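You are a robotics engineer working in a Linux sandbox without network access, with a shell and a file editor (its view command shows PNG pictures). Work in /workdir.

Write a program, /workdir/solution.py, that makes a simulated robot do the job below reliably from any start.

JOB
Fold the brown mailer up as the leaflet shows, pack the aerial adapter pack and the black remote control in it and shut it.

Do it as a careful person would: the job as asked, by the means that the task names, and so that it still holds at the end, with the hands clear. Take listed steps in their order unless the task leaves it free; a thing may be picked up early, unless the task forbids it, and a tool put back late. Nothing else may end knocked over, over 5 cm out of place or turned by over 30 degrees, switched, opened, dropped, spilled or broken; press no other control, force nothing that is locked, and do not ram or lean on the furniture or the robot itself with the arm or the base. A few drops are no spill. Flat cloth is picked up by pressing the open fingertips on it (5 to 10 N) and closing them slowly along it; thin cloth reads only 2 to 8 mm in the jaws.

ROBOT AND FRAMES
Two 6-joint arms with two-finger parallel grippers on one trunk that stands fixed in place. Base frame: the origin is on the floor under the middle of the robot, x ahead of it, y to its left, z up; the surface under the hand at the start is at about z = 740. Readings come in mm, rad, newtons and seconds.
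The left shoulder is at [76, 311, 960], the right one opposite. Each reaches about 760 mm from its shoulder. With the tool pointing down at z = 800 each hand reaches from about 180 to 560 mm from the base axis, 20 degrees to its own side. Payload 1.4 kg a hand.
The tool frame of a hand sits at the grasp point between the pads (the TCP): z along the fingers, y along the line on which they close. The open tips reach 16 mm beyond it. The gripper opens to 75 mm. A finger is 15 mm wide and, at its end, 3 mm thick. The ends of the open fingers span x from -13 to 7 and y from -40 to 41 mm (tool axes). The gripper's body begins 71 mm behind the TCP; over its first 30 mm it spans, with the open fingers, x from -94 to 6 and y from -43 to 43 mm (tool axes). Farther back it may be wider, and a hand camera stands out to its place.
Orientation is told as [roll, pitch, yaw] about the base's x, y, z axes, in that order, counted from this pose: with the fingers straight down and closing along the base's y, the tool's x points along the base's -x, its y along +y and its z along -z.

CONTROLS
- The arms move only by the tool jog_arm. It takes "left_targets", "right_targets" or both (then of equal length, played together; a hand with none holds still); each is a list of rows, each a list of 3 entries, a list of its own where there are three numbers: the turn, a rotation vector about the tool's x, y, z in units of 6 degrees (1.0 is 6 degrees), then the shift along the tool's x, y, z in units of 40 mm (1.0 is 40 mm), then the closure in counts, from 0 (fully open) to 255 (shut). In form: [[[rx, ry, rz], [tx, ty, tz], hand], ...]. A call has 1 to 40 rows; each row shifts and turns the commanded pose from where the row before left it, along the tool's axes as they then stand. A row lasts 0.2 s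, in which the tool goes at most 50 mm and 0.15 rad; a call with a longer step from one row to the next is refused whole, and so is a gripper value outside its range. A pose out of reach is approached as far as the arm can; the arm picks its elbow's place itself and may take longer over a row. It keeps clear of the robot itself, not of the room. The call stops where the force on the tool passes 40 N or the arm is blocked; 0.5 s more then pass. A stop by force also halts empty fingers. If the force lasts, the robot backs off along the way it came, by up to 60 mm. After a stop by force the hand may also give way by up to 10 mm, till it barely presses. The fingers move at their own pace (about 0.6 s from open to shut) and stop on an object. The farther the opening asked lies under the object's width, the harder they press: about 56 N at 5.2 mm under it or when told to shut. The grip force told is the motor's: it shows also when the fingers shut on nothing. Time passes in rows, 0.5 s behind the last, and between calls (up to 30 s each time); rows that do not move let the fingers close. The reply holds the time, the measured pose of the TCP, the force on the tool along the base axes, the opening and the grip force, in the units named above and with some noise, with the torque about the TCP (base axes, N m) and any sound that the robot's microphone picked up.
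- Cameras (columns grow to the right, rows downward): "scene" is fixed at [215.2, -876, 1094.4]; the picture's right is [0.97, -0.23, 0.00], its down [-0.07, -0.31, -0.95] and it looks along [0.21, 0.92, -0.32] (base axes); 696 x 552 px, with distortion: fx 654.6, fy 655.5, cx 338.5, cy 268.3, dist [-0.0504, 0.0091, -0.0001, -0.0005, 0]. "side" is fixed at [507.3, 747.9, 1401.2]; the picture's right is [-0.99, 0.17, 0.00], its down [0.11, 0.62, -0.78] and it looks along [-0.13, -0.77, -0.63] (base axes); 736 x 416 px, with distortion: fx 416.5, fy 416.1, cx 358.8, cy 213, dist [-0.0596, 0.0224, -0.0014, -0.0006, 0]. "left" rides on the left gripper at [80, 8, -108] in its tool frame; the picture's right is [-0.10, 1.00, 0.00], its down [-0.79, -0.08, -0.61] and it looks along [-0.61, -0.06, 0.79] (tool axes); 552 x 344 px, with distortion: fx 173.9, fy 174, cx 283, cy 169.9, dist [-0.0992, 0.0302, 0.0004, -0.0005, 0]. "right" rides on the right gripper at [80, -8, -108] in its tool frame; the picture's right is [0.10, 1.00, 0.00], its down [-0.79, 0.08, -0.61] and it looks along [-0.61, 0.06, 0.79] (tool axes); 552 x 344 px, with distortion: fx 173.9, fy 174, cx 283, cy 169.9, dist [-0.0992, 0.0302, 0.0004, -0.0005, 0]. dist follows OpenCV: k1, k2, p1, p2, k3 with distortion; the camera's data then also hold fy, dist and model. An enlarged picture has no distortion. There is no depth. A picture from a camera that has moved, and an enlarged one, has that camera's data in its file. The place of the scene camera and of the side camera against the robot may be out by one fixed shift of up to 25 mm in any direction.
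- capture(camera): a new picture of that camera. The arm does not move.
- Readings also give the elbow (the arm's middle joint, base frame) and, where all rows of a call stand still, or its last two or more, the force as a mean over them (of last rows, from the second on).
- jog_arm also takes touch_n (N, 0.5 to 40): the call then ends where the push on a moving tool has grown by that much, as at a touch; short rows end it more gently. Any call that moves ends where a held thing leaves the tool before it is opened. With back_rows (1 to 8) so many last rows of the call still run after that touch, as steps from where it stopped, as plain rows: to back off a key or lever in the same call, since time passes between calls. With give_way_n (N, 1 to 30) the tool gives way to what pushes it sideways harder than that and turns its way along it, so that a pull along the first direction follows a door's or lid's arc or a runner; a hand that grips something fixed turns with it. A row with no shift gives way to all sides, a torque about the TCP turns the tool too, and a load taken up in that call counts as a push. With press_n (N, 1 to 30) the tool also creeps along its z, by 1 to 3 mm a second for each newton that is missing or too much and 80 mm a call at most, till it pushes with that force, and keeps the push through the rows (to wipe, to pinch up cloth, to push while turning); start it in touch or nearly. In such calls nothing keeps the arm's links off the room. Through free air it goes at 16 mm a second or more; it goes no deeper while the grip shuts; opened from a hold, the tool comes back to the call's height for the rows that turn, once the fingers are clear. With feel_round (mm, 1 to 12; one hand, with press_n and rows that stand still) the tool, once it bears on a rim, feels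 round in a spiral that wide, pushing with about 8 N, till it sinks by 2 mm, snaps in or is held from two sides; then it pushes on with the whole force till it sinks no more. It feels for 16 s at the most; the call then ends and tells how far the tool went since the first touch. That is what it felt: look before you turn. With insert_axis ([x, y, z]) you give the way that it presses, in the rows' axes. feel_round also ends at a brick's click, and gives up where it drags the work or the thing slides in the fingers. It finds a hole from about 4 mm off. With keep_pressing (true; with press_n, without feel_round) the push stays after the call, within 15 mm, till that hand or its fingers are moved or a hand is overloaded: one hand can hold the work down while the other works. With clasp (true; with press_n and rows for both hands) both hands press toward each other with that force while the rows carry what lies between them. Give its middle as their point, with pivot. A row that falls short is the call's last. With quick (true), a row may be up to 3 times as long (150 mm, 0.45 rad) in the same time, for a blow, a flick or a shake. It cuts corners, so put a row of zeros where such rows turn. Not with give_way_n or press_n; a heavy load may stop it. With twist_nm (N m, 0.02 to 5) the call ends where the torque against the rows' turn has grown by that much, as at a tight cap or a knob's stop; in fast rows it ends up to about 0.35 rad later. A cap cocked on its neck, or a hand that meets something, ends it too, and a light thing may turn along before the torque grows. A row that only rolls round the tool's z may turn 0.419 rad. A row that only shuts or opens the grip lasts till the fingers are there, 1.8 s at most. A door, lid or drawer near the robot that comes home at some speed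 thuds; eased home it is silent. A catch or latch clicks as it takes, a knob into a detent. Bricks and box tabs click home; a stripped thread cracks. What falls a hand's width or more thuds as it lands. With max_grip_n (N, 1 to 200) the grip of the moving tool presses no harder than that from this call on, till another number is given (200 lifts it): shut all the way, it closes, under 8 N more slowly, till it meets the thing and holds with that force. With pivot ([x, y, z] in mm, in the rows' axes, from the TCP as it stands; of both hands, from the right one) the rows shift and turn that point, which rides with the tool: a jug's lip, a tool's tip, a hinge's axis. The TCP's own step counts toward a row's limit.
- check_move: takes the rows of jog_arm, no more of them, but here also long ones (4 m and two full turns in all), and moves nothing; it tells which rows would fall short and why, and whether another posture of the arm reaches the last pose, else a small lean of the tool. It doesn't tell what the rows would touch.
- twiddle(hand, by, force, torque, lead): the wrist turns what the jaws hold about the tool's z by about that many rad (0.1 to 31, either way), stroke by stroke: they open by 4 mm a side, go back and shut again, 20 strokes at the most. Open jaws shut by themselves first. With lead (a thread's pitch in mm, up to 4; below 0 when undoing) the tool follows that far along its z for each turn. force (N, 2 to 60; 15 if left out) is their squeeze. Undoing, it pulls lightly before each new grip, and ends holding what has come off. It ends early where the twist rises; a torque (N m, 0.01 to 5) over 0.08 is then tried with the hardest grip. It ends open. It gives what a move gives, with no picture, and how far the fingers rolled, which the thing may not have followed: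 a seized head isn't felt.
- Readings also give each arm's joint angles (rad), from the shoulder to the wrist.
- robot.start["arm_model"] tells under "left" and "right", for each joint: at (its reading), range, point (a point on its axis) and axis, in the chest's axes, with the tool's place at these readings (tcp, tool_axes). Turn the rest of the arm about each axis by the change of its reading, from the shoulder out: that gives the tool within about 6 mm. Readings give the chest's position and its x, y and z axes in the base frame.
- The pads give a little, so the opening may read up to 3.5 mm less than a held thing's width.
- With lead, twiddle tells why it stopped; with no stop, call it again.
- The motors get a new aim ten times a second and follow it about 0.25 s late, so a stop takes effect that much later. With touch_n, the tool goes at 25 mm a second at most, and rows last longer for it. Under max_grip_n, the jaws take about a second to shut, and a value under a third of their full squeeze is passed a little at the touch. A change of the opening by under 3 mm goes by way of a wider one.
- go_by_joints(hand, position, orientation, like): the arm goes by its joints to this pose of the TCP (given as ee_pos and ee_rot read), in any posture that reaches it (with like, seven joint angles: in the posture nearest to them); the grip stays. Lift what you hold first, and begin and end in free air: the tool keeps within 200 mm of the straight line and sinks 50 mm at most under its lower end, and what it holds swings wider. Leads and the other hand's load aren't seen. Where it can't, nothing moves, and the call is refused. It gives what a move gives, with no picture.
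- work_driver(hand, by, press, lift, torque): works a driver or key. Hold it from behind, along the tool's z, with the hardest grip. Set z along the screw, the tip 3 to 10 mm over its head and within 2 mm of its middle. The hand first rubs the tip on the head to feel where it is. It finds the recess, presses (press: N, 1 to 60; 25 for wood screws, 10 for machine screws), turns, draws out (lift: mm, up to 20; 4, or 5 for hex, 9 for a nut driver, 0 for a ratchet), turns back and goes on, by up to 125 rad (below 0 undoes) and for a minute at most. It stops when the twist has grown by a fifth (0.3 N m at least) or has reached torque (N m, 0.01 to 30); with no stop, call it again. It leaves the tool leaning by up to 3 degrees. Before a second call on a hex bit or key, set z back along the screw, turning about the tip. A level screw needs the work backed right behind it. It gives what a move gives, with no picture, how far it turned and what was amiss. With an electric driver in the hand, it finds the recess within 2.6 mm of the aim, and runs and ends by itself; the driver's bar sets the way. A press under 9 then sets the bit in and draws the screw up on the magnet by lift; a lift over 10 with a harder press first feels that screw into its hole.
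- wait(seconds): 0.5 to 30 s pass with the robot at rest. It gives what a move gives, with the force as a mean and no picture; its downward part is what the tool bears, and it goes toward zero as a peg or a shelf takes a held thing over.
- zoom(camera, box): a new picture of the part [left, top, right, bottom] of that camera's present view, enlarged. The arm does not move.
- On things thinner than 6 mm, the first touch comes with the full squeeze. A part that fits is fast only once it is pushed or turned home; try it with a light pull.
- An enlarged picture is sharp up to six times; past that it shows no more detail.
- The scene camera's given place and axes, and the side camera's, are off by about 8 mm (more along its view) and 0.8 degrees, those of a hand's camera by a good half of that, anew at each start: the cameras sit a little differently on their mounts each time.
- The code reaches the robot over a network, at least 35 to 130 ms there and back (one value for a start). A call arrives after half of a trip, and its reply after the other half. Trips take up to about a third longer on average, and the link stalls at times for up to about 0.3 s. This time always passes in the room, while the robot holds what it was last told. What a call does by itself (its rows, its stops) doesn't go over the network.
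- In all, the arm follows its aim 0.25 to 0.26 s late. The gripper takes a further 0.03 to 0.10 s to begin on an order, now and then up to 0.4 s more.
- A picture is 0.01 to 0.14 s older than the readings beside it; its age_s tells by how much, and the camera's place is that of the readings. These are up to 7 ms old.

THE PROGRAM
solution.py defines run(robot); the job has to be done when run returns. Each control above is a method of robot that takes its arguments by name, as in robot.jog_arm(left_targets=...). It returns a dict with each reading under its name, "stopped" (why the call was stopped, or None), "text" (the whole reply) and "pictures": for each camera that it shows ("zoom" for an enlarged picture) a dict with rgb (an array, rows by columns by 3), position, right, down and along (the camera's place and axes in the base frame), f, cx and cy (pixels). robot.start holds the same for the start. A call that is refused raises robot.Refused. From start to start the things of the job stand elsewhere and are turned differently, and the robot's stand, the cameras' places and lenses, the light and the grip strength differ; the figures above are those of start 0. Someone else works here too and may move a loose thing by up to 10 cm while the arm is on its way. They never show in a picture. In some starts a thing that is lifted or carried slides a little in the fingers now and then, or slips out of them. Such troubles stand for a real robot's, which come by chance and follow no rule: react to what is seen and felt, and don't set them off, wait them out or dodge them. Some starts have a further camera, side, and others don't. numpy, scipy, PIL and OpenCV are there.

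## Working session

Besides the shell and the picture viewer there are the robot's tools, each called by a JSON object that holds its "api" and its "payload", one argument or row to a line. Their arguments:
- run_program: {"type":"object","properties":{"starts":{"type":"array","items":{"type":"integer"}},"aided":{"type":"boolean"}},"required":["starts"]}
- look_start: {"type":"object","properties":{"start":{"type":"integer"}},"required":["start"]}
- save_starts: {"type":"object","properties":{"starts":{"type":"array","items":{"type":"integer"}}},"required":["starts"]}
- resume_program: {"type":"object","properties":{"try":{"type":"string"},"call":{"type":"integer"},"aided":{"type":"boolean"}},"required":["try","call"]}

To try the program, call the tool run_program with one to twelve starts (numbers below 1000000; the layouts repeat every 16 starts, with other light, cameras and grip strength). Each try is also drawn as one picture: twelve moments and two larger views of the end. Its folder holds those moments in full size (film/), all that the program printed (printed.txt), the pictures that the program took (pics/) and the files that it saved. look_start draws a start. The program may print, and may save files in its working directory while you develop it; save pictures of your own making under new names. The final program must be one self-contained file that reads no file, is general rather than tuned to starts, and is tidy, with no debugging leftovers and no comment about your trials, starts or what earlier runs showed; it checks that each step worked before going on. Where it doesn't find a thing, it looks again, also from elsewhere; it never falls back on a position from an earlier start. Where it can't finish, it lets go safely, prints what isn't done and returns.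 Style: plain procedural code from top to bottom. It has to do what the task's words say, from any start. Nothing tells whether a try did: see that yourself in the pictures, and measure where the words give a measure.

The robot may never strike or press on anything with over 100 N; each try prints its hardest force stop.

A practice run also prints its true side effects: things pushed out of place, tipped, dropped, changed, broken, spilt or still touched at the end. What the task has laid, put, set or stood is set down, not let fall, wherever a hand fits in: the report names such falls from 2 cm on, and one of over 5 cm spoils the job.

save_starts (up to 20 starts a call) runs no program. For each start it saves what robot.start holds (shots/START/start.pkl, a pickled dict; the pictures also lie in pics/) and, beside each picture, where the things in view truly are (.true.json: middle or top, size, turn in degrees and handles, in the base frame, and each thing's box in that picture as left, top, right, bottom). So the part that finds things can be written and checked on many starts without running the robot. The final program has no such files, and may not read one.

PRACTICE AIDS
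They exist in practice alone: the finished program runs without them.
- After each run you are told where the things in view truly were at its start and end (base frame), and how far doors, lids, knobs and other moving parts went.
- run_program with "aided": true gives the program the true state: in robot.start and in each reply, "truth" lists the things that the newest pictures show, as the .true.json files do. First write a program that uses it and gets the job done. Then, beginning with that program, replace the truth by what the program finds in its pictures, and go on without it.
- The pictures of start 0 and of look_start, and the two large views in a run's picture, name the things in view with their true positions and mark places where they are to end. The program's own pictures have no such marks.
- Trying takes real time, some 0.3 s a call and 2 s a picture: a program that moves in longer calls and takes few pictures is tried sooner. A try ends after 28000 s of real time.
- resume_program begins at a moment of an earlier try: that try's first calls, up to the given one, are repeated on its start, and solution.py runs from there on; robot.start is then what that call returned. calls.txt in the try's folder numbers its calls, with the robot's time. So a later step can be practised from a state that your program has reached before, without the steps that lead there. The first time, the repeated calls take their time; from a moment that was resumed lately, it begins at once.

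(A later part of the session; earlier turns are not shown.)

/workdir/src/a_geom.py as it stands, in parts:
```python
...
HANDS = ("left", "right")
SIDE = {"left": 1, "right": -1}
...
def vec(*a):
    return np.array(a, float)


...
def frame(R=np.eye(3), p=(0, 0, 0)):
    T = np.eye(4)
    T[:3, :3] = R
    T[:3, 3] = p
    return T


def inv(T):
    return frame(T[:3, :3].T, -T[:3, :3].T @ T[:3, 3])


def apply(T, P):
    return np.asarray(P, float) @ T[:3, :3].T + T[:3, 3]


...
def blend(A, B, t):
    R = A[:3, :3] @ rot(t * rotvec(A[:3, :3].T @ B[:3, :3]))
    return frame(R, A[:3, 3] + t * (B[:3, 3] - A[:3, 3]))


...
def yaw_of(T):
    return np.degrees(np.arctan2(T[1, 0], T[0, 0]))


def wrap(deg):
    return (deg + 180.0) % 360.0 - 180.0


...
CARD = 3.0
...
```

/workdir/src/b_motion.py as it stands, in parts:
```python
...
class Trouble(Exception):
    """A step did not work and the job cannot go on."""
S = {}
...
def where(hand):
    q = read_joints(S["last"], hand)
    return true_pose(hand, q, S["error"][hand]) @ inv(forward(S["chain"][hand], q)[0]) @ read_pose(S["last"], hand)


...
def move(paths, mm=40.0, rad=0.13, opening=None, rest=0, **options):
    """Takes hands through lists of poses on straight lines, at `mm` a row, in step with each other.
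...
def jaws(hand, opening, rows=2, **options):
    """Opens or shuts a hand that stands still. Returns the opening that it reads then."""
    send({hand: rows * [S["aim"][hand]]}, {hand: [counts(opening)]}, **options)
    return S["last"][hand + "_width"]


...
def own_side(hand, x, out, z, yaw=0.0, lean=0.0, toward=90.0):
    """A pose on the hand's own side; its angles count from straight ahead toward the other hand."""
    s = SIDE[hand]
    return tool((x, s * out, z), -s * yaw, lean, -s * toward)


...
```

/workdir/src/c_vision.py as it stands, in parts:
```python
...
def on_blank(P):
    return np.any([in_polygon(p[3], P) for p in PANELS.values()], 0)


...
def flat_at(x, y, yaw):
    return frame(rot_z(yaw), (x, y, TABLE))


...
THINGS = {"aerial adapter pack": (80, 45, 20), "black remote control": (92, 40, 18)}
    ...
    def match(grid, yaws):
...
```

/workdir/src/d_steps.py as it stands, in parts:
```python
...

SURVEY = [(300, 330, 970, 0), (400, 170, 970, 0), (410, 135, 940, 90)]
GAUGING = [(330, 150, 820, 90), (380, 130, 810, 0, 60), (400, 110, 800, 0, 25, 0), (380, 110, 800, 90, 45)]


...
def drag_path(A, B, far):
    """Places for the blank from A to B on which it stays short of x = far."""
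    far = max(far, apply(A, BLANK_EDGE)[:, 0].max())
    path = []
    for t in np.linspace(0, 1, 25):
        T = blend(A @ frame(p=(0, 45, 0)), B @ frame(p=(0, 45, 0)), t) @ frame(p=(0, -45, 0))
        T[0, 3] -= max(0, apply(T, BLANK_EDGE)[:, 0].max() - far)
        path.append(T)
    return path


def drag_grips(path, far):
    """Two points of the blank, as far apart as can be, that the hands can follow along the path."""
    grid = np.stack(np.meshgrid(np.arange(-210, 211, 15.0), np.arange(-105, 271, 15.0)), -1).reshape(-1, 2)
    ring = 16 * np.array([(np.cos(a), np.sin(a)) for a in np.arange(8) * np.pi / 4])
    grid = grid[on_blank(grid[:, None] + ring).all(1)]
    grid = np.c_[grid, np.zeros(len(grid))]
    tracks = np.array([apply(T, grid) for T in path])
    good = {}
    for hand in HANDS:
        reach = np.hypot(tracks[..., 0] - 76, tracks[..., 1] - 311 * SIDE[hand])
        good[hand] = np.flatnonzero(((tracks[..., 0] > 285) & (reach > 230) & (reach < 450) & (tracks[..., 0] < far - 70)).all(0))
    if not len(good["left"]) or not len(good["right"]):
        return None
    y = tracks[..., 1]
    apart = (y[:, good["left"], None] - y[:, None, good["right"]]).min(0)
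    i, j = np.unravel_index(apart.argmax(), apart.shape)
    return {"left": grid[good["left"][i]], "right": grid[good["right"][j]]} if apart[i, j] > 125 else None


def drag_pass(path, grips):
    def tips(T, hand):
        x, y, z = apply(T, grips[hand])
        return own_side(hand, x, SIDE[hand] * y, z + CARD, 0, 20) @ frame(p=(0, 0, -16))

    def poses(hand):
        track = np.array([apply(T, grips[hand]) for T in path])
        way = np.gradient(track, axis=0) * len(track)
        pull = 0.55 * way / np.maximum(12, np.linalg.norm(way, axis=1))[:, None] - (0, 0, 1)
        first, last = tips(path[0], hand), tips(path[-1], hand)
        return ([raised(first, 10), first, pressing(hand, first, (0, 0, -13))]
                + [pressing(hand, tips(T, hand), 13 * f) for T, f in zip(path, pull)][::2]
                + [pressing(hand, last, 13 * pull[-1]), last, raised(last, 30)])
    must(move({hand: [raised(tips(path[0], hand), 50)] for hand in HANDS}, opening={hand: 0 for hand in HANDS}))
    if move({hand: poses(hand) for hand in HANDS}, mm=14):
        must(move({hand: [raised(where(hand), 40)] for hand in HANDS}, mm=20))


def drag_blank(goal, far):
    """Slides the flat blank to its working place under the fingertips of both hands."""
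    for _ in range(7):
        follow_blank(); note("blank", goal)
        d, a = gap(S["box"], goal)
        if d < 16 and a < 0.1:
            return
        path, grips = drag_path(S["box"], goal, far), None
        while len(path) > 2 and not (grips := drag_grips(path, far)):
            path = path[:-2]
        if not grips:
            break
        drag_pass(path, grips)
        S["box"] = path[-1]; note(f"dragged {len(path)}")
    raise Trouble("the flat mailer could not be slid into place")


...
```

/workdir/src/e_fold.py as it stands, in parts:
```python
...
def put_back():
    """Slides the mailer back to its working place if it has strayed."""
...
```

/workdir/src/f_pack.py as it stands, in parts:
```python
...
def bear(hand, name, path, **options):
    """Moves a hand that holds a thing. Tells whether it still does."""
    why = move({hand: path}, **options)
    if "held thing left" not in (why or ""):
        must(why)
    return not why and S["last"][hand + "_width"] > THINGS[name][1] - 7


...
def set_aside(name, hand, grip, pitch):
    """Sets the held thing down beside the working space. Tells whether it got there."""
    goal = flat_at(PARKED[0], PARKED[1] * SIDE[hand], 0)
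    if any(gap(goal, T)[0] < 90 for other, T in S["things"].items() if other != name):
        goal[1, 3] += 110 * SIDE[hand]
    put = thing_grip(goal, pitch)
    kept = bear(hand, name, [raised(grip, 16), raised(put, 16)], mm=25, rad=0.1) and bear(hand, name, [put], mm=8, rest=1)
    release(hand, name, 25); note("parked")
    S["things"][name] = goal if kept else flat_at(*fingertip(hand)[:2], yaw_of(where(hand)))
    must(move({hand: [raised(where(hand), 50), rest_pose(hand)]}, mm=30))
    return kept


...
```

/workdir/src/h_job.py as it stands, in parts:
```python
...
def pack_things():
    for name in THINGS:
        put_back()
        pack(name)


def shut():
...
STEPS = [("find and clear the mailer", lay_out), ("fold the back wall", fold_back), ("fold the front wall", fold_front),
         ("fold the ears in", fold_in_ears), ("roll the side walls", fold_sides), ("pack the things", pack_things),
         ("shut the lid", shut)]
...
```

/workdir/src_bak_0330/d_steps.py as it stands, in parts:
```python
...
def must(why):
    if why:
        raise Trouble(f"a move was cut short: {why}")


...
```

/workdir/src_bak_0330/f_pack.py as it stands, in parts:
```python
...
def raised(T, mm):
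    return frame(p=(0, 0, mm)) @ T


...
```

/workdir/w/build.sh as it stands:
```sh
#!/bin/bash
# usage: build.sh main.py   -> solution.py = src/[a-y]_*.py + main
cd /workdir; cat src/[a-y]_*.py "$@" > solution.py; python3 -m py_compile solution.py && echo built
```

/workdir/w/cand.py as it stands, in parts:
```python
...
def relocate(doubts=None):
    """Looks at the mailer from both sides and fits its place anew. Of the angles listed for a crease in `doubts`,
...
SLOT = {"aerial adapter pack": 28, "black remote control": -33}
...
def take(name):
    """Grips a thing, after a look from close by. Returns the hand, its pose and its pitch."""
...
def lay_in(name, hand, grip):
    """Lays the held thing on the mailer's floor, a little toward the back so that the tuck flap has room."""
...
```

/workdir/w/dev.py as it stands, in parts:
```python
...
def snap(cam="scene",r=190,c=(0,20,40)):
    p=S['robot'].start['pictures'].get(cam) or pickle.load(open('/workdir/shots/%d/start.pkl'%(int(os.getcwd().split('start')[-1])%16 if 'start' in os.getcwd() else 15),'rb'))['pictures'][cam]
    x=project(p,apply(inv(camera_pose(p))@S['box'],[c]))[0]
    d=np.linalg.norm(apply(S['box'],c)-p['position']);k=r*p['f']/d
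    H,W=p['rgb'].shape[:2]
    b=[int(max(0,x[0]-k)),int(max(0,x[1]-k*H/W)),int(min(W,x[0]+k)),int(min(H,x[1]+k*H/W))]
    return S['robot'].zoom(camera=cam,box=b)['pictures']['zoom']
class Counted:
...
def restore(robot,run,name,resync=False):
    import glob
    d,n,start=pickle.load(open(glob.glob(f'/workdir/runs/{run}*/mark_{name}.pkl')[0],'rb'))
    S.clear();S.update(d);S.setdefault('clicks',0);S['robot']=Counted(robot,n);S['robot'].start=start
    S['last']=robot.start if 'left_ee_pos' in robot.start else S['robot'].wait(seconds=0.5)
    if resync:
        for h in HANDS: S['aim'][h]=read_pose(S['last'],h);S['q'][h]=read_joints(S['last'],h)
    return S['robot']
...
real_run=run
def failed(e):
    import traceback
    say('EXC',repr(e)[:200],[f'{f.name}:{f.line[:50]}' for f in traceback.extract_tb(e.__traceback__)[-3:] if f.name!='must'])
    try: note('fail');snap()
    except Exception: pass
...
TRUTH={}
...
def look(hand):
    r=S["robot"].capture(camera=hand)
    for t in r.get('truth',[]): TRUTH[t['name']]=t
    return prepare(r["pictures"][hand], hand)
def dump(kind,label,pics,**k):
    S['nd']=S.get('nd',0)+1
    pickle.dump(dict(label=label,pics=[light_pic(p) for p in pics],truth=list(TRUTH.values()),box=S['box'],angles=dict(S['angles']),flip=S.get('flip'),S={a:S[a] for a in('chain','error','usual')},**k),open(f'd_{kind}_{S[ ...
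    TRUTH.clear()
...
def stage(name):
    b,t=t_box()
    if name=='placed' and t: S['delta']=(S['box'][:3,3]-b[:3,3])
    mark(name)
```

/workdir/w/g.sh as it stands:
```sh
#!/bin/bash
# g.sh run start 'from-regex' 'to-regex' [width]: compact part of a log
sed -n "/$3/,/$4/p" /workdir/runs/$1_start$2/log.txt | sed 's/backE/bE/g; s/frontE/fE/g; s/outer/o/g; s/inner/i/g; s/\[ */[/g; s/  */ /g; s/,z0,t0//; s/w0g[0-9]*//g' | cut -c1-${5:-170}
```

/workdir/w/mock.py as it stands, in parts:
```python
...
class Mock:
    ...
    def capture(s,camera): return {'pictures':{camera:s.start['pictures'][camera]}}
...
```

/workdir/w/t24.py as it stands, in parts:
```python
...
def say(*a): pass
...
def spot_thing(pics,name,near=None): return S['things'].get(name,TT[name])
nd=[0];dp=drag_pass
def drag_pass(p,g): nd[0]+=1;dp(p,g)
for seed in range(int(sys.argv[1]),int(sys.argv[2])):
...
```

```bash
cd /workdir && python3 - <<'EOF'
p='src/d_steps.py';s=open(p).read()
a=s.index('def drag_grips');b=s.index('def drag_pass')
s=s[:a]+'''def drag_spots(hand, path, far):
    """The points of the blank that the hand can follow along the path."""
    grid = np.stack(np.meshgrid(np.arange(-210, 211, 15.0), np.arange(-105, 271, 15.0)), -1).reshape(-1, 2)
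    ring = 16 * np.array([(np.cos(a), np.sin(a)) for a in np.arange(8) * np.pi / 4])
    grid = grid[on_blank(grid[:, None] + ring).all(1)]
    grid = np.c_[grid, np.zeros(len(grid))]
    x, y, _ = np.array([apply(T, grid) for T in path]).transpose(2, 0, 1)
    reach = np.hypot(x - 76, y - 311 * SIDE[hand])
    return grid[((x > 285) & (reach > 230) & (reach < 450) & (x < far - 70)).all(0)]


def drag_plan(goal, far):
    """A path toward the goal, and the points by which the hands lead the blank along it: two, as far apart as can be.
    Where both hands don't get to the blank, the nearer one draws it closer by its middle."""
    path = drag_path(S["box"], goal, far)
    while len(path) > 2:
        left, right = (drag_spots(hand, path, far) for hand in HANDS)
        apart = np.min([apply(T, left)[:, None, 1] - apply(T, right)[:, 1] for T in path], 0)
        if apart.size and apart.max() > 125:
            i, j = np.unravel_index(apart.argmax(), apart.shape)
            return path, {"left": left[i], "right": right[j]}
        path = path[:-2]
    middle = apply(S["box"], BLANK_MIDDLE)
    path = [frame(p=t * (apply(goal, BLANK_MIDDLE) - middle)) @ S["box"] for t in np.linspace(0, 0.6, 13)]
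    hand = HANDS[int(middle[1] < 0)]
    spots = drag_spots(hand, path, far)
    if not len(spots):
        raise Trouble("the flat mailer lies out of reach")
    return path, {hand: spots[np.linalg.norm(spots - BLANK_MIDDLE, axis=1).argmin()]}


'''+s[b:]
s=s.replace('''    must(move({hand: [raised(tips(path[0], hand), 50)] for hand in HANDS}, opening={hand: 0 for hand in HANDS}))
    if move({hand: poses(hand) for hand in HANDS}, mm=14):
        must(move({hand: [raised(where(hand), 40)] for hand in HANDS}, mm=20))''',
'''    ready = {hand: [raised(tips(path[0], hand), 50) if hand in grips else own_side(hand, 330, 300, 960)] for hand in HANDS}
    must(move(ready, opening={hand: 0 for hand in HANDS}))
    if move({hand: poses(hand) for hand in grips}, mm=14, jolts=0):
        must(move({hand: [raised(where(hand), 40)] for hand in grips}, mm=20))''')
s=s.replace('''        path, grips = drag_path(S["box"], goal, far), None
        while len(path) > 2 and not (grips := drag_grips(path, far)):
            path = path[:-2]
        if not grips:
            break
''','''        path, grips = drag_plan(goal, far)
''')
s=s.replace('''GAUGING = [''','''BLANK_MIDDLE = vec(0, 45, 0)
GAUGING = [''').replace('''SURVEY = [(300, 330, 970, 0), (400, 170, 970, 0), (410, 135, 940, 90)]
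BLANK_MIDDLE = vec(0, 45, 0)
''','''BLANK_MIDDLE = vec(0, 45, 0)
SURVEY = [(300, 330, 970, 0), (400, 170, 970, 0), (410, 135, 940, 90)]
''')
s=s.replace("T = blend(A @ frame(p=(0, 45, 0)), B @ frame(p=(0, 45, 0)), t) @ frame(p=(0, -45, 0))","T = blend(A @ frame(p=BLANK_MIDDLE), B @ frame(p=BLANK_MIDDLE), t) @ frame(p=-BLANK_MIDDLE)")
s=s.replace("under the fingertips of both hands.","under the fingertips.")
open(p,'w').write(s)
p='src/f_pack.py';s=open(p).read()
s=s.replace('''    kept = bear(hand, name, [raised(grip, 16), raised(put, 16)], mm=25, rad=0.1) and bear(hand, name, [put], mm=8, rest=1)
''','''    way = [raised(T, 16) for T in (grip, frame(p=(put - grip)[:3, 3] / 3) @ grip, put)]
    kept = bear(hand, name, way, mm=25, rad=0.1) and bear(hand, name, [put], mm=8, rest=1)
''')
open(p,'w').write(s)
EOF
head -5 w/col.py | cut -c1-200; time (for i in 0 1; do FF=1 OMP_NUM_THREADS=1 timeout 560 python3 w/t24.py $((i*260)) $((i*260+260)) > w/r24_$i.txt 2>&1 & done; wait); rm w/r24_[23].txt; cat w/r24_*.txt | wc -l; grep -hv "ok drags . {} $" w/r24_*.txt | cut -c1-200 | head -40; cat w/r24_*.txt | grep -o "drags ." | sort | uniq -c
```

```text
# offline clearance / reach helper
import pickle,sys,glob
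for f in sorted(glob.glob('/workdir/src/[a-y]_*.py')): exec(open(f).read())
exec(open('/workdir/w/dev.py').read())
class R0: start=pickle.load(open('/workdir/shots/15/start.pkl','rb'))
520
    398 drags 1
    120 drags 2
      2 drags 3
real	9m10.673s
user	17m36.875s
sys	0m0.933s
```

```bash
cd /workdir && diff -rq src src_bak_094; grep -n "def drag_\|BLANK_MIDDLE =" src/d_steps.py; grep -c "ok drags" w/r24_0.txt w/r24_1.txt
cat > w/f4.py <<'EOF'
plan0=drag_plan;spots0=drag_spots;N=[0]
def drag_plan(goal,far):
    global drag_spots
    N[0]+=1
    if N[0]==1:
        near=HANDS[int(apply(S['box'],BLANK_MIDDLE)[1]<0)]
        drag_spots=lambda h,p,f: spots0(h,p,f) if h==near else np.zeros((0,3))
    r=plan0(goal,far);drag_spots=spots0;say('plan',r[1]);return r
def lift_lid(*a): raise Trouble('test ends')
def main(robot):
    del STEPS[2:]
    real_run(Counted(robot))
EOF
w/build.sh w/dev.py w/f4.py
```

```text
Files src/d_steps.py and src_bak_094/d_steps.py differ
Files src/e_fold.py and src_bak_094/e_fold.py differ
Files src/f_pack.py and src_bak_094/f_pack.py differ
4:BLANK_MIDDLE = vec(0, 45, 0)
61:def drag_path(A, B, far):
72:def drag_spots(hand, path, far):
83:def drag_plan(goal, far):
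103:def drag_pass(path, grips):
122:def drag_blank(goal, far):
w/r24_0.txt:260
w/r24_1.txt:260
built
```

{"api": "run_program", "payload": {
  "starts": [58,59],
  "aided": true
}}

```text
start 58: the program ran to its end; ended at 142 s after 78 calls; force stops 1, the hardest at 40 N; side effects: none; picture: runs/095_start58/film.png
truly, at the start (base frame, mm): brown mailer middle [457.0, -85.0, 741.0], turned -66.0 degrees; aerial adapter pack middle [386.0, -381.0, 750.0], turned -29.0 degrees; brown mailer inside top [461.0, -83.0, 743.0], turned -66.0 degrees; black remote control middle [559.0, 201.0, 749.0], turned -6.0 degrees; brown mailer left inner wall middle [377.0, 92.0, 741.0], turned to 0.0 degrees (shut 90.0, open 0.0); brown mailer left wall top middle [391.0, 61.0, 741.0], turned to 0.0 degrees (shut 90.0, open 0.0); brown mailer left front ear middle [331.0, -16.0, 741.0], turned to -0.0 degrees (shut 90.0, open 0.0); brown mailer left outer wall middle [406.0, 29.0, 741.0], turned to -0.0 degrees (shut 90.0, open 0.0); brown mailer right front ear middle [426.0, -225.0, 741.0], turned to -0.0 degrees (shut 90.0, open 0.0); brown mailer front wall middle [377.0, -121.0, 741.0], turned to 0.0 degrees (shut 90.0, open 0.0); brown mailer left back ear middle [489.0, 56.0, 741.0], turned to 0.0 degrees (shut 90.0, open 0.0); brown mailer right outer wall middle [509.0, -199.0, 741.0], turned to -0.0 degrees (shut 90.0, open 0.0); brown mailer right wall top middle [523.0, -231.0, 741.0], turned to 0.0 degrees (shut 90.0, open 0.0); brown mailer right inner wall middle [537.0, -262.0, 741.0], turned to 0.0 degrees (shut 90.0, open 0.0); brown mailer back wall middle [537.0, -49.0, 741.0], turned to -0.0 degrees (shut 90.0, open 0.0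); brown mailer left lid wing middle [573.0, 83.0, 741.0], turned to 0.0 degrees (shut 90.0, open 0.0)
truly, at the end (base frame, mm): brown mailer middle [392.0, -90.0, 742.0], turned -1.0 degrees; aerial adapter pack middle [407.0, -427.0, 750.0], turned 0.0 degrees; brown mailer inside top [392.0, -86.0, 743.0], turned -1.0 degrees; black remote control middle [404.0, 420.0, 749.0], turned 88.0 degrees; brown mailer front wall middle [390.0, -177.0, 741.0], turned to 0.0 degrees (shut 90.0, open 0.0); brown mailer left front ear middle [275.0, -174.0, 742.0], turned to 1.3 degrees (shut 90.0, open 0.0); brown mailer tuck flap middle [396.0, 167.0, 741.0], turned to 0.0 degrees (shut 90.0, open 0.0); brown mailer right front ear middle [505.0, -178.0, 742.0], turned to 0.4 degrees (shut 90.0, open 0.0); brown mailer left lid wing middle [290.0, 87.0, 742.0], turned to 0.2 degrees (shut 90.0, open 0.0); brown mailer lid middle [395.0, 85.0, 742.0], turned to -0.0 degrees (shut 90.0, open 0.0); brown mailer left outer wall middle [267.0, -88.0, 742.0], turned to 0.0 degrees (shut 90.0, open 0.0); brown mailer left wall top middle [232.0, -87.0, 742.0], turned to 0.6 degrees (shut 90.0, open 0.0); brown mailer left inner wall middle [198.0, -86.0, 742.0], turned to 0.0 degrees (shut 90.0, open 0.0); brown mailer right lid wing middle [500.0, 83.0, 742.0], turned to 0.2 degrees (shut 90.0, open 0.0); brown mailer right outer wall middle [517.0, -92.0, 742.0], turned to 0.0 degrees (shut 90.0, open 0.0); brown mailer right wall top middle [552.0, -93.0, 742.0], turned to -0.0 degrees (shut 90.0, open 0.0)
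truly, parts that move: brown mailer left inner wall turns from 90 (shut) to 0 (open) degrees: 0 at the start, 0 to 0 on the way, 0 at the end; brown mailer left wall top turns from 90 (shut) to 0 (open) degrees: 0 at the start, 0 to 1.1 on the way, 0.6 at the end; brown mailer left front ear turns from 90 (shut) to 0 (open) degrees: -0 at the start, -0 to 1.3 on the way, 1.3 at the end; brown mailer left outer wall turns from 90 (shut) to 0 (open) degrees: -0 at the start, -0 to 0.1 on the way, 0 at the end; brown mailer right front ear turns from 90 (shut) to 0 (open) degrees: -0 at the start, -0 to 0.4 on the way, 0.4 at the end; brown mailer front wall turns from 90 (shut) to 0 (open) degrees: 0 at the start, 0 to 0.1 on the way, 0 at the end; brown mailer left back ear turns from 90 (shut) to 0 (open) degrees: 0 at the start, 0 to 0.3 on the way, 0.3 at the end; brown mailer right outer wall turns from 90 (shut) to 0 (open) degrees: -0 at the start, -0 to -0 on the way, 0 at the end
Stopped, as test ends. Not done: fold the back wall.

start 59: the program ran to its end; ended at 105 s after 63 calls; force stops 0; side effects: none; picture: runs/095_start59/film.png
truly, at the start (base frame, mm): brown mailer middle [510.0, 5.0, 741.0], turned 68.0 degrees; aerial adapter pack middle [588.0, -366.0, 750.0], turned 134.0 degrees; brown mailer inside top [506.0, 7.0, 743.0], turned 68.0 degrees; black remote control middle [426.0, 299.0, 749.0], turned -35.0 degrees; brown mailer tuck flap middle [271.0, 100.0, 741.0], turned to -0.0 degrees (shut 90.0, open 0.0); brown mailer lid middle [348.0, 70.0, 741.0], turned to -0.0 degrees (shut 90.0, open 0.0); brown mailer left lid wing middle [308.0, -28.0, 741.0], turned to 0.0 degrees (shut 90.0, open 0.0);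 brown mailer right lid wing middle [386.0, 168.0, 741.0], turned to 0.0 degrees (shut 90.0, open 0.0); brown mailer back wall middle [428.0, 38.0, 741.0], turned to -0.0 degrees (shut 90.0, open 0.0); brown mailer left back ear middle [387.0, -70.0, 741.0], turned to 0.0 degrees (shut 90.0, open 0.0); brown mailer right back ear middle [472.0, 144.0, 741.0], turned to 0.0 degrees (shut 90.0, open 0.0); brown mailer left outer wall middle [464.0, -111.0, 741.0], turned to -0.0 degrees (shut 90.0, open 0.0); brown mailer right outer wall middle [556.0, 121.0, 741.0], turned to -0.0 degrees (shut 90.0, open 0.0); brown mailer left wall top middle [451.0, -143.0, 741.0], turned to 0.0 degrees (shut 90.0, open 0.0); brown mailer right wall top middle [569.0, 154.0, 741.0], turned to 0.0 degrees (shut 90.0, open 0.0); brown mailer left inner wall middle [438.0, -175.0, 741.0], turned to 0.0 degrees (shut 90.0, open 0.0)
truly, at the end (base frame, mm): brown mailer middle [408.0, -89.0, 742.0], turned 0.0 degrees; aerial adapter pack middle [402.0, -427.0, 750.0], turned 180.0 degrees; brown mailer inside top [408.0, -85.0, 743.0], turned 0.0 degrees; black remote control middle [400.0, 421.0, 749.0], turned -89.0 degrees; brown mailer left front ear middle [294.0, -177.0, 742.0], turned to -0.0 degrees (shut 90.0, open 0.0); brown mailer front wall middle [409.0, -177.0, 742.0], turned to 0.1 degrees (shut 90.0, open 0.0); brown mailer tuck flap middle [406.0, 168.0, 742.0], turned to 0.3 degrees (shut 90.0, open 0.0); brown mailer left lid wing middle [302.0, 84.0, 742.0], turned to 0.3 degrees (shut 90.0, open 0.0); brown mailer left outer wall middle [283.0, -90.0, 742.0], turned to 0.0 degrees (shut 90.0, open 0.0); brown mailer right front ear middle [524.0, -175.0,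 742.0], turned to 0.3 degrees (shut 90.0, open 0.0); brown mailer lid middle [407.0, 85.0, 742.0], turned to 0.1 degrees (shut 90.0, open 0.0); brown mailer left wall top middle [248.0, -91.0, 742.0], turned to 0.0 degrees (shut 90.0, open 0.0); brown mailer left inner wall middle [214.0, -91.0, 742.0], turned to 0.0 degrees (shut 90.0, open 0.0); brown mailer right lid wing middle [512.0, 86.0, 742.0], turned to 0.0 degrees (shut 90.0, open 0.0); brown mailer right outer wall middle [533.0, -88.0, 742.0], turned to 0.0 degrees (shut 90.0, open 0.0); brown mailer left back ear middle [293.0, -4.0, 742.0], turned to 0.5 degrees (shut 90.0, open 0.0)
truly, parts that move: brown mailer tuck flap turns from 90 (shut) to 0 (open) degrees: -0 at the start, -0 to 0.3 on the way, 0.3 at the end; brown mailer lid turns from 90 (shut) to 0 (open) degrees: -0 at the start, -0 to 0.1 on the way, 0.1 at the end; brown mailer left lid wing turns from 90 (shut) to 0 (open) degrees: 0 at the start, 0 to 0.3 on the way, 0.3 at the end; brown mailer right lid wing turns from 90 (shut) to 0 (open) degrees: 0 at the start, 0 to 0.2 on the way, 0 at the end; brown mailer back wall turns from 90 (shut) to 0 (open) degrees: -0 at the start, -0.1 to -0 on the way, -0.1 at the end; brown mailer left back ear turns from 90 (shut) to 0 (open) degrees: 0 at the start, 0 to 0.5 on the way, 0.5 at the end; brown mailer right back ear turns from 90 (shut) to 0 (open) degrees: 0 at the start, 0 to 0.3 on the way, 0.3 at the end; brown mailer left outer wall turns from 90 (shut) to 0 (open) degrees: -0 at the start, -0 to -0 on the way, 0 at the end
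Stopped, as test ends. Not done: fold the back wall.
```

```bash
cd /workdir && for s in 58 59; do w/g.sh 095 $s 'MARK lay_out' 'EXC' 160; done
```

```text
MARK lay_out call 42
blank t=76 L[-244 -7 146]F[0 0 0]w74g0 R[11 -121 145]F[0 -1 0]w75g0 off4,-0,0 vs wanted 56,2,-66
plan {'right': array([0., 0., 0.])}
dragged 13 t=86 L[-363 88 204]F[0 0 -1] R[1 -1 28]F[1 2 -1] off14,4,0 
blank t=88 L[-216 33 142]F[-1 0 0]w75g0 R[40 -77 141]F[0 0 -1]w75g0 off4,-1,1 vs wanted 6,10,-67
plan {'left': array([-105., 90., 0.]), 'right': array([15., -90., 0.])}
dragged 25 t=100 L[-105 90 30]F[1 0 -1] R[13 -91 31]F[-1 0 -2] off15,-1,-24,z1,t0 
blank t=102 L[-146 175 146]F[-3 -1 0]w75g0 R[-32 -83 140]F[0 0 -1]w75g0 off3,-5,0,z1,t0 vs wanted 14,5,-24
plan {'left': array([-60., 255., 0.]), 'right': array([15., -90., 0.])}
 stop: stopped in row 27 (left hand): the force on the tool passed its limit at 40 N (the readings are from after the clicks 0
dragged 25 t=114 L[-57 256 41]F[1 0 -2] R[48 -92 43]F[0 0 -1] off24,-3,-2,z1,t0 
blank t=116 L[-81 219 145]F[-3 1 0]w75g0 R[-68 -61 143]F[1 1 1]w75g0 off1,-4,1,z1,t0 vs wanted 23,1,-3
plan {'left': array([-60., 255., 0.]), 'right': array([-45., -90., 0.])}
dragged 25 t=127 L[-63 254 31]F[0 1 -2] R[-46 -91 33]F[0 0 0] off-8,-7,-1,z1,t0 
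blank t=128 L[-47 225 144]F[-1 1 -1]w75g0 R[-40 -57 143]F[0 1 -1]w75g0 off2,-5,0,z1,t0 vs wanted -9,-2,-1
MARK placed call 69
EXC Trouble('test ends') ['run:step(); stage(step.__name__)', 'fold_back:lift_lid(folder, holder)', "lift_lid:def lift_lid(*a): raise Trouble('test ends')"]
MARK lay_out call 40
blank t=66 L[62 198 145]F[0 1 -1]w75g0 R[-196 94 145]F[-1 1 0]w75g0 off-3,-1,-0 vs wanted 110,91,68
plan {'left': array([30., 75., 0.])}
dragged 13 t=75 L[30 75 31]F[0 -1 0] R[-304 29 202]F[0 0 0] off3,-2,2 
blank t=77 L[109 173 144]F[-1 0 1]w75g0 R[-152 74 146]F[-1 0 0]w75g0 off-3,-0,0 vs wanted 73,59,70
plan {'left': array([75., 195., 0.]), 'right': array([-105., -60., 0.])}
dragged 25 t=90 L[73 196 30]F[2 -1 -1] R[-107 -59 32]F[1 0 -1] off8,-6,0,z1,t0 
blank t=92 L[-58 226 142]F[0 0 -1]w75g0 R[-60 -53 144]F[0 -1 0]w75g0 off-1,-3,-1,z1,t0 vs wanted 9,-3,1
MARK placed call 54
EXC Trouble('test ends') ['run:step(); stage(step.__name__)', 'fold_back:lift_lid(folder, holder)', "lift_lid:def lift_lid(*a): raise Trouble('test ends')"]
```

```bash
cd /workdir && python3 - <<'EOF'
import glob,re
for f in sorted(glob.glob('runs/0[6-9]*/log.txt')):
    L=open(f).read().split('\n')
    for i,l in enumerate(L):
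        if 'held thing left' in l and 'stop:' in l and re.match(r'(carried|parked|set) ',L[i+1]) and any(x.startswith('taken') for x in L[max(0,i-4):i]):
            print(f[5:-8],l[9:30],'|',' | '.join(re.sub(r'\s+',' ',x)[:62] for x in L[i+1:i+7] if re.match('carried|parked|set |THING|PACKED',x))[:300])
EOF
sed -n '/^THINGS/,/^def /p' src/c_vision.py | head -12; sed -n '/^def spot_thing/,/^def [a-z_]*(/p' src/c_vision.py
```

```text
082_start17 stopped in row 14 (ri | parked t=44 R[353 -182 24]F[0 1 0]w71g0 off1,1,0,z0,t0  | THING aerial [ 388. -400.] 0.84 (array([-2.9, -1.5]), 0) | THING aerial [ 388. -400.] 0.84 (array([-2. , -1.3]), 0) | parked t=62 R[353 -184 8]F[0 0 0]w70g0 off1,1,0,z0,t0  | THING black [441. 231.] 0.95 (array([ 1.9, -1.2]), 0)
082_start29 stopped in row 12 (le | carried t=467 L[-95 -35 99]F[0 0 0]w0g39 off0,1,0,z0,t0  | THING held black at -235,-38,4 z9 tilt180 | set t=470 L[-34 -1 10]F[-1 -1 0]w0g38 off0,1,0,z0,t0  | THING packed black at -235,-38,4 z9 tilt180
082_start31 stopped in row 7 (lef | parked t=61 L[-438 118 22]F[0 -1 0]w65g0 off1,-1,-0,z0,t0  | THING black [378. 363.] 0.81 (array([0.4, 4.5]), -2) | THING black [378. 363.] 0.91 (array([-0.6, 2.5]), -2) | parked t=78 L[-440 117 7]F[-1 1 0]w66g0 off1,-1,-0,z0,t0 
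084_start26 stopped in row 11 (le | carried t=481 L[-230 -47 58]F[0 -1 0]w1g0 off1,0,1,z0,t0  | THING held black at -316,-32,3 z9 tilt0 | set t=481 off1,0,1,z0,t0  | PACKED black 0.19 None
086_start45 stopped in row 17 (le | carried t=497 L[-52 -47 101]F[1 0 0]w0g13 off-0,-0,0,z0,t0  | THING held black at -176,-45,1 z9 tilt0 | set t=497 off-0,-0,0,z0,t0  | PACKED black 0.6 -179,-47,-0
THINGS = {"aerial adapter pack": (80, 45, 20), "black remote control": (92, 40, 18)}
PATCHES = {"aerial adapter pack": {"blue": (8.5, 22.5), "white": (-22.5, 8.5)}, "black remote control": {"black": (-20, 20)}}


def colour_votes(pic, colour, grid, heights, shaded):
def spot_thing(pics, name, near=None, floor=0):
    """The thing's place, with its length along the first axis; None if it is not seen on the table, or near `near`."""
    length, _, height = THINGS[name]

    def match(grid, yaws):
        step, votes, shapes = grid[1, 0, 0] - grid[0, 0, 0], [], []
        for colour, (low, high) in PATCHES[name].items():
            outside = (np.abs(square(int(70 / step), step) - (0, (low + high) / 2)) - (length / 2, (high - low) / 2)).max(-1)
            inner, rim = np.clip(0.5 - outside / step, 0, 1), np.clip(0.5 - (outside - 10) / step, 0, 1)
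            shapes.append(inner / inner.sum() - (rim - inner) / (rim - inner).sum())
            heights = floor + height * (vec(0.1, 0.9) if colour == "black" else vec(1))
            votes.append(mean_vote([colour_votes(pic, colour, grid, heights, floor > 0) for pic in pics]))
        votes = np.dstack(votes)
        votes[(grid[..., 0] < 150) | (grid[..., 0] > 700) | (np.abs(grid[..., 1]) > 640)] = -1
        return best_match(votes, grid, np.dstack(shapes).astype(np.float32), yaws)
    T = match(MAP if near is None else square(45, 4.0) + near[:2, 3], range(0, 360, 10))[0]
    T, score = match(square(85, 1.0) + T[:2, 3], yaw_of(T) + np.arange(-10, 11, 2)); S["dbg"] = score
    return T if score > (0.35 if near is None else 0.5) else None


def find_edges(pic, px, across, reach):
```

```bash
cd /workdir && grep "MARK" runs/094_start32/log.txt | tail -6; cat > w/f5.py <<'EOF'
DROPS={'aerial adapter pack':[(100,-42)],'black remote control':[(-88,-42)]}
bear0=bear
def tell(name):
    r=S['robot'].capture(camera='scene');TR={t['name']:t for t in r.get('truth',[])};TR={**TRUTH,**TR}
    t=TR.get(name)
    if t:
        W=flat_at(*t['centre'][:2],t['yaw']+90*(t['size'][1]>t['size'][0]));D=inv(inv(frame(p=S.get('delta',(0,0,0))))@S['box'])@W
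        say(f"TELL {name[:6]} at {D[0,3]:.0f},{D[1,3]:.0f},{wrap(2*yaw_of(D)-180)/2:.0f} z{t['centre'][2]-740:.0f} tilt{t['tilt']}")
def bear(hand,name,path,**o):
    if len(path)==5 and DROPS[name]:
        u,v=DROPS[name].pop(0);T=frame(p=S['box'][:3,:3]@(u-SLOT[name],v+42,0))@path[3]
        move({hand:path[:3]+[T]},**o);jaws(hand,THINGS[name][1]+6,3,max_grip_n=200);jaws(hand,0,3);say('DROPPED',u,v)
        look(hand);tell(name);snap()
        return False
    return bear0(hand,name,path,**o)
def main(robot):
    restore(robot,'094_start32','fold_sides')
    try: pack_things();stage('packed');shut();say('DONE')
    except Trouble as e: failed(e)
    for n in THINGS: tell(n)
EOF
w/build.sh w/dev.py w/f5.py
```

```text
MARK side+ call 192
MARK fold_sides call 192
MARK pack_things call 216
MARK wings call 240
MARK shut call 265
MARK end call 265
built
```

{"api": "resume_program", "payload": {
  "try": "094_start32",
  "call": 192,
  "aided": true
}}

```text
start 32: the program ran to its end; ended at 501 s after 31 calls; force stops 0; side effects: kit adapter was dropped, not set down; aerial adapter pack was let fall 9 cm into its place; picture: runs/096_start32/film.png
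truly, at the start (base frame, mm): brown mailer middle [388.0, 44.0, 741.0], turned 121.0 degrees; aerial adapter pack middle [436.0, -421.0, 750.0], turned 39.0 degrees; brown mailer inside top [385.0, 42.0, 743.0], turned 121.0 degrees; black remote control middle [423.0, 341.0, 749.0], turned -9.0 degrees; brown mailer right outer wall middle [324.0, 151.0, 741.0], turned to -0.0 degrees (shut 90.0, open 0.0); brown mailer right wall top middle [306.0, 181.0, 741.0], turned to 0.0 degrees (shut 90.0, open 0.0); brown mailer right back ear middle [255.0, 98.0, 741.0], turned to 0.0 degrees (shut 90.0, open 0.0); brown mailer right inner wall middle [289.0, 211.0, 741.0], turned to 0.0 degrees (shut 90.0, open 0.0); brown mailer right front ear middle [404.0, 187.0, 741.0], turned to -0.0 degrees (shut 90.0, open 0.0); brown mailer back wall middle [313.0, -1.0, 741.0], turned to -0.0 degrees (shut 90.0, open 0.0); brown mailer right lid wing middle [184.0, 45.0, 741.0], turned to 0.0 degrees (shut 90.0, open 0.0); brown mailer front wall middle [464.0, 89.0, 741.0], turned to 0.0 degrees (shut 90.0, open 0.0); brown mailer lid middle [238.0, -45.0, 741.0], turned to -0.0 degrees (shut 90.0, open 0.0); brown mailer left back ear middle [373.0, -99.0, 741.0], turned to 0.0 degrees (shut 90.0, open 0.0); brown mailer left outer wall middle [452.0, -63.0, 741.0], turned to -0.0 degrees (shut 90.0, open 0.0); brown mailer left front ear middle [522.0, -10.0, 741.0], turned to -0.0 degrees (shut 90.0, open 0.0)
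truly, at the end (base frame, mm): brown mailer middle [404.0, 2.0, 741.0], turned -91.0 degrees; aerial adapter pack middle [366.0, -129.0, 750.0], turned 3.0 degrees; brown mailer inside top [408.0, 2.0, 743.0], turned -91.0 degrees; black remote control middle [401.0, 426.0, 749.0], turned -89.0 degrees; brown mailer left lid wing middle [468.0, 106.0, 860.0], turned to 0.1 degrees (shut 90.0, open 0.0); brown mailer right lid wing middle [466.0, -104.0, 860.0], turned to 0.8 degrees (shut 90.0, open 0.0); brown mailer left wall top middle [405.0, 92.0, 805.0], turned to 90.0 degrees (shut 90.0, open 0.0); brown mailer right wall top middle [403.0, -89.0, 805.0], turned to 89.4 degrees (shut 90.0, open 0.0); brown mailer left outer wall middle [405.0, 95.0, 773.0], turned to 89.5 degrees (shut 90.0, open 0.0); brown mailer left front ear middle [374.0, 92.0, 772.0], turned to 89.5 degrees (shut 90.0, open 0.0); brown mailer left inner wall middle [405.0, 88.0, 774.0], turned to 89.3 degrees (shut 90.0, open 0.0); brown mailer right outer wall middle [403.0, -92.0, 773.0], turned to 89.5 degrees (shut 90.0, open 0.0); brown mailer left back ear middle [438.0, 91.0, 773.0], turned to 89.5 degrees (shut 90.0, open 0.0); brown mailer right front ear middle [371.0, -88.0, 772.0], turned to 89.5 degrees (shut 90.0, open 0.0); brown mailer right inner wall middle [403.0, -85.0, 774.0], turned to 89.9 degrees (shut 90.0, open 0.0); brown mailer right back ear middle [436.0, -89.0, 773.0], turned to 89.5 degrees (shut 90.0, open 0.0)
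truly, parts that move: brown mailer right outer wall turns from 90 (shut) to 0 (open) degrees: -0 at the start, -0 to 90.2 on the way, 89.5 at the end; brown mailer right wall top turns from 90 (shut) to 0 (open) degrees: 0 at the start, 0 to 94.7 on the way, 89.4 at the end; brown mailer right back ear turns from 90 (shut) to 0 (open) degrees: 0 at the start, -72.9 to 172 on the way, 89.5 at the end; brown mailer right inner wall turns from 90 (shut) to 0 (open) degrees: 0 at the start, 0 to 106.4 on the way, 89.9 at the end; brown mailer right front ear turns from 90 (shut) to 0 (open) degrees: -0 at the start, -28.5 to 172 on the way, 89.5 at the end; brown mailer back wall turns from 90 (shut) to 0 (open) degrees: -0 at the start, -0.1 to 159.7 on the way, 88 at the end; brown mailer right lid wing turns from 90 (shut) to 0 (open) degrees: 0 at the start, 0 to 4.2 on the way, 0.8 at the end; brown mailer front wall turns from 90 (shut) to 0 (open) degrees: 0 at the start, 0 to 149.4 on the way, 89.3 at the end
```

```bash
cd /workdir && d=$(ls -d runs/096*); echo $d; grep "DROPPED\|TELL\|PACKED\|EXC\|stop:\|DONE\|THING\|SEEN shut" $d/log.txt | cut -c1-190; ls $d/pics | grep zoom.png
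```

```text
runs/096_start32
THING aerial [ 400. -424.] 0.77 (array([-3. , -0.9]), -1)
DROPPED 100 -42
TELL aerial at 134,-40,4 z10 tilt180
THING held aerial at 134,-40,4 z10 tilt180
PACKED aerial 0.15 None
EXC Trouble('the aerial adapter pack was not found') ['pack:if packed(name):', 'packed:S["things"][name] = find_thing(name, pics) if T is', 'find_thing:raise Trouble(f"the {name} was not fou
TELL aerial at 130,-35,4 z10 tilt180
TELL black  at -425,-11,2 z9 tilt0
243_zoom.png
263_zoom.png
```

```bash
cd /workdir && ls runs/096_start32/pics | grep png | tr '\n' ' '; python3 - <<'EOF'
from PIL import Image
import glob
P='runs/096_start32/pics/'
fs=[P+'263_zoom.png']+sorted(glob.glob(P+'*_right.png'))[3:6]
print(fs)
ims=[Image.open(f).convert('RGB').resize((690,430)) for f in fs]
M=Image.new('RGB',(1380,860))
for i,im in enumerate(ims): M.paste(im,((i%2)*690,(i//2)*430))
M.save('w/m.png')
EOF
sed -n '/^def colour_votes/,/^def spot_thing/p' src/c_vision.py; sed -n '/^def prepare/,/^def /p;/^def from_above/,/^def /p;/^def best_match/,/^def /p;/^def mean_vote/,/^def /p' src/c_vision.py
```

```text
233_right.png 235_right.png 241_right.png 242_scene.png 243_zoom.png 244_right.png 248_left.png 249_right.png 251_left.png 252_right.png 254_left.png 255_right.png 257_left.png 258_right.png 261_left.png 262_right.png 263_zoom.png 264_scene.png 265_scene.png ['runs/096_start32/pics/263_zoom.png', 'runs/096_start32/pics/244_right.png', 'runs/096_start32/pics/249_right.png', 'runs/096_start32/pics/252_right.png']
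def colour_votes(pic, colour, grid, heights, shaded):
    """Above 0 where, at all these heights, the picture shows the colour. Light and dark count against what is around,
    but in the mailer's shade black counts against the whole picture."""
    step, votes = grid[1, 0, 0] - grid[0, 0, 0], []
    for height in heights:
        light, warmth = (from_above(pic, pic[k], height, grid) for k in ("light", "warmth"))
        around = np.where(np.isfinite(light), light, np.nanmedian(pic["light"])).astype(np.uint8)
        around = np.nanmedian(pic["light"]) if shaded and colour == "black" else cv2.medianBlur(around, int(140 / step) | 1)
        light = light / (1.0 + around)
        votes.append({"black": np.minimum((0.62 - light) / 0.1, (0.25 - warmth) / 0.08),
                      "white": np.minimum((light - 1.08) / 0.08, (0.2 - warmth) / 0.05),
                      "blue": (-0.35 - warmth) / 0.15}[colour])
    vote = np.min(votes, 0).clip(-1, 1).astype(np.float32)
    filled = cv2.morphologyEx(np.nan_to_num(vote, nan=-1), cv2.MORPH_CLOSE, np.ones(2 * [int(14 / step) | 1], np.uint8))
    return np.where(np.isfinite(vote), filled, np.nan)


def spot_thing(pics, name, near=None, floor=0):
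def prepare(pic, hand):
    pic = dict(pic, hand=hand, q=read_joints(S["last"], hand), hands={h: (where(h), S["last"][h + "_width"]) for h in HANDS})
    pic["mount"] = inv(forward(S["chain"][hand], pic["q"])[0]) @ camera_pose(pic)
    pic["pose"] = camera_at(pic, S["error"][hand])
    return colours(pic)


def look(hand):
def from_above(pic, image, height, grid=MAP):
    """A picture's image laid out on a grid at this height over the table; nan where it is not seen."""
    P = apply(inv(pic["pose"]), np.dstack([grid, np.full(grid.shape[:2], TABLE + height)]))
    P[np.hypot(P[..., 0], P[..., 1]) > 2.4 * P[..., 2]] = np.nan
    return sample(image, project(pic, P))


def flat_at(x, y, yaw):
def mean_vote(votes):
    votes = np.array(votes)
    return (np.nansum(votes, 0) / np.maximum(1, np.isfinite(votes).sum(0))).astype(np.float32)


def best_match(vote, grid, shape, yaws):
def best_match(vote, grid, shape, yaws):
    """Where on the grid, and turned by which of the yaws, the shape agrees best with the votes; and how well."""
    half = len(shape) // 2
    padded, best = cv2.copyMakeBorder(vote, *4 * [half], cv2.BORDER_CONSTANT), (None, -9.0)
    for yaw in yaws:
        turned = cv2.warpAffine(shape, cv2.getRotationMatrix2D((half, half), float(yaw), 1), shape.shape[:2])
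        score = cv2.matchTemplate(padded, turned, cv2.TM_CCORR) / np.abs(shape).sum()
        i = np.unravel_index(score.argmax(), score.shape)
        if score[i] > best[1]:
            best = (flat_at(*grid[i], yaw), score[i])
    return best


def card_likeness(pic):
```

View /workdir/w/m.png

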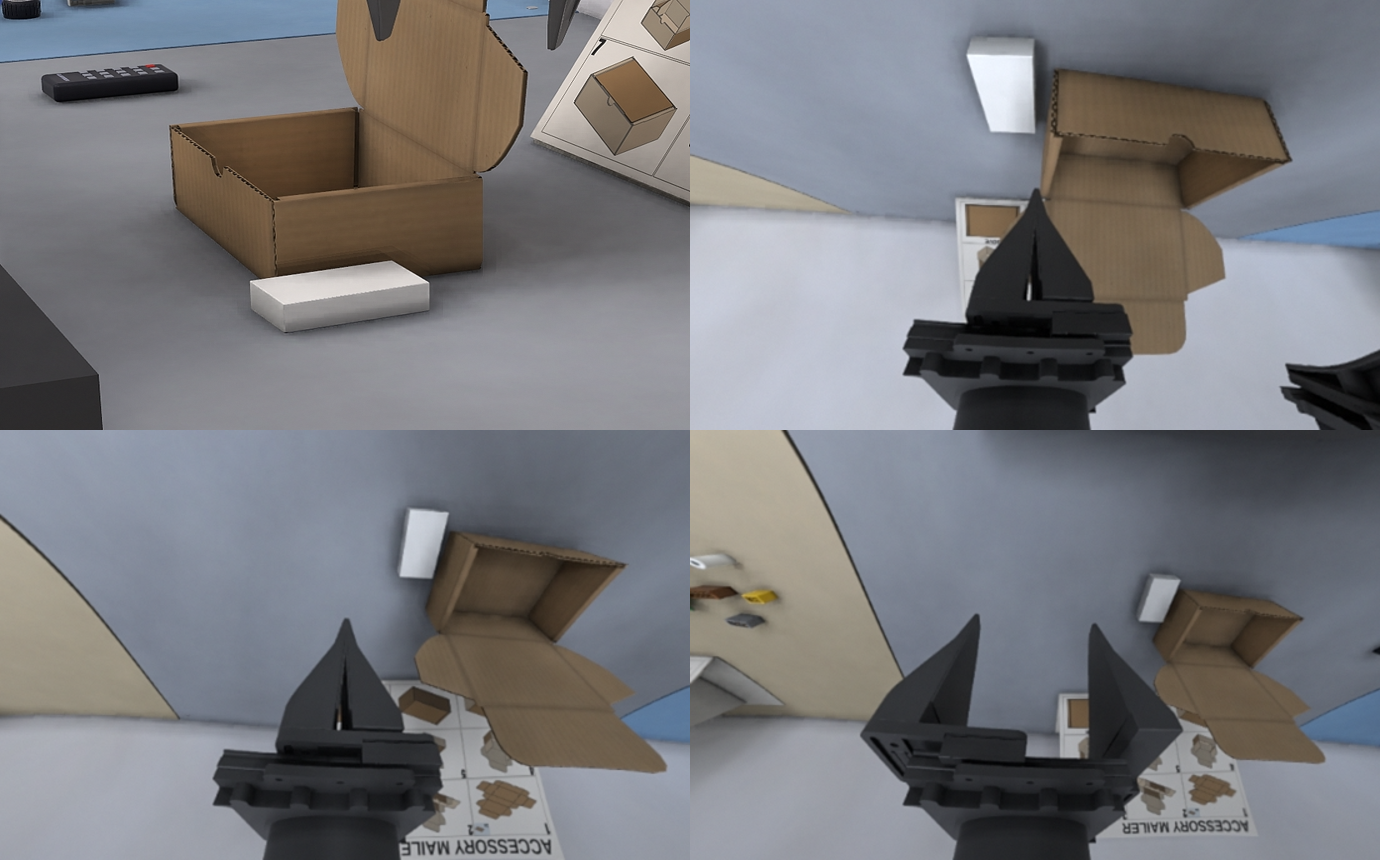

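```bash
cd /workdir && cat > w/f6.py <<'EOF'
exec(open('/workdir/w/f5.py').read().split('def main')[0]) if 0 else None
EOF
python3 - <<'EOF'
s=open('/workdir/w/f5.py').read()
s=s.replace("DROPS={'aerial adapter pack':[(100,-42)],'black remote control':[(-88,-42)]}","DROPS={'aerial adapter pack':[(45,-42)],'black remote control':[(-50,-42)]}")
s=s[:s.index('def main')]+'''def main(robot):
    restore(robot,'094_start32','fold_sides')
    for name in THINGS:
        put_back();lay_in(name,*take(name)[:2])
        pics=relocate()[1];dump('drop',name[:5],pics,name=name,delta=S.get('delta'));tell(name);snap()
        for near,floor in ((S['box'],CARD),(None,0)):
            T=spot_thing(pics,name,near,floor);D=None if T is None else inv(S['box'])@T
            say('TELL seen',round(S['dbg'],2),None if T is None else f'{D[0,3]:.0f},{D[1,3]:.0f},{wrap(2*yaw_of(D)-180)/2:.0f}')
'''
open('/workdir/w/f6.py','w').write(s)
EOF
w/build.sh w/dev.py w/f6.py
```

```text
built
```

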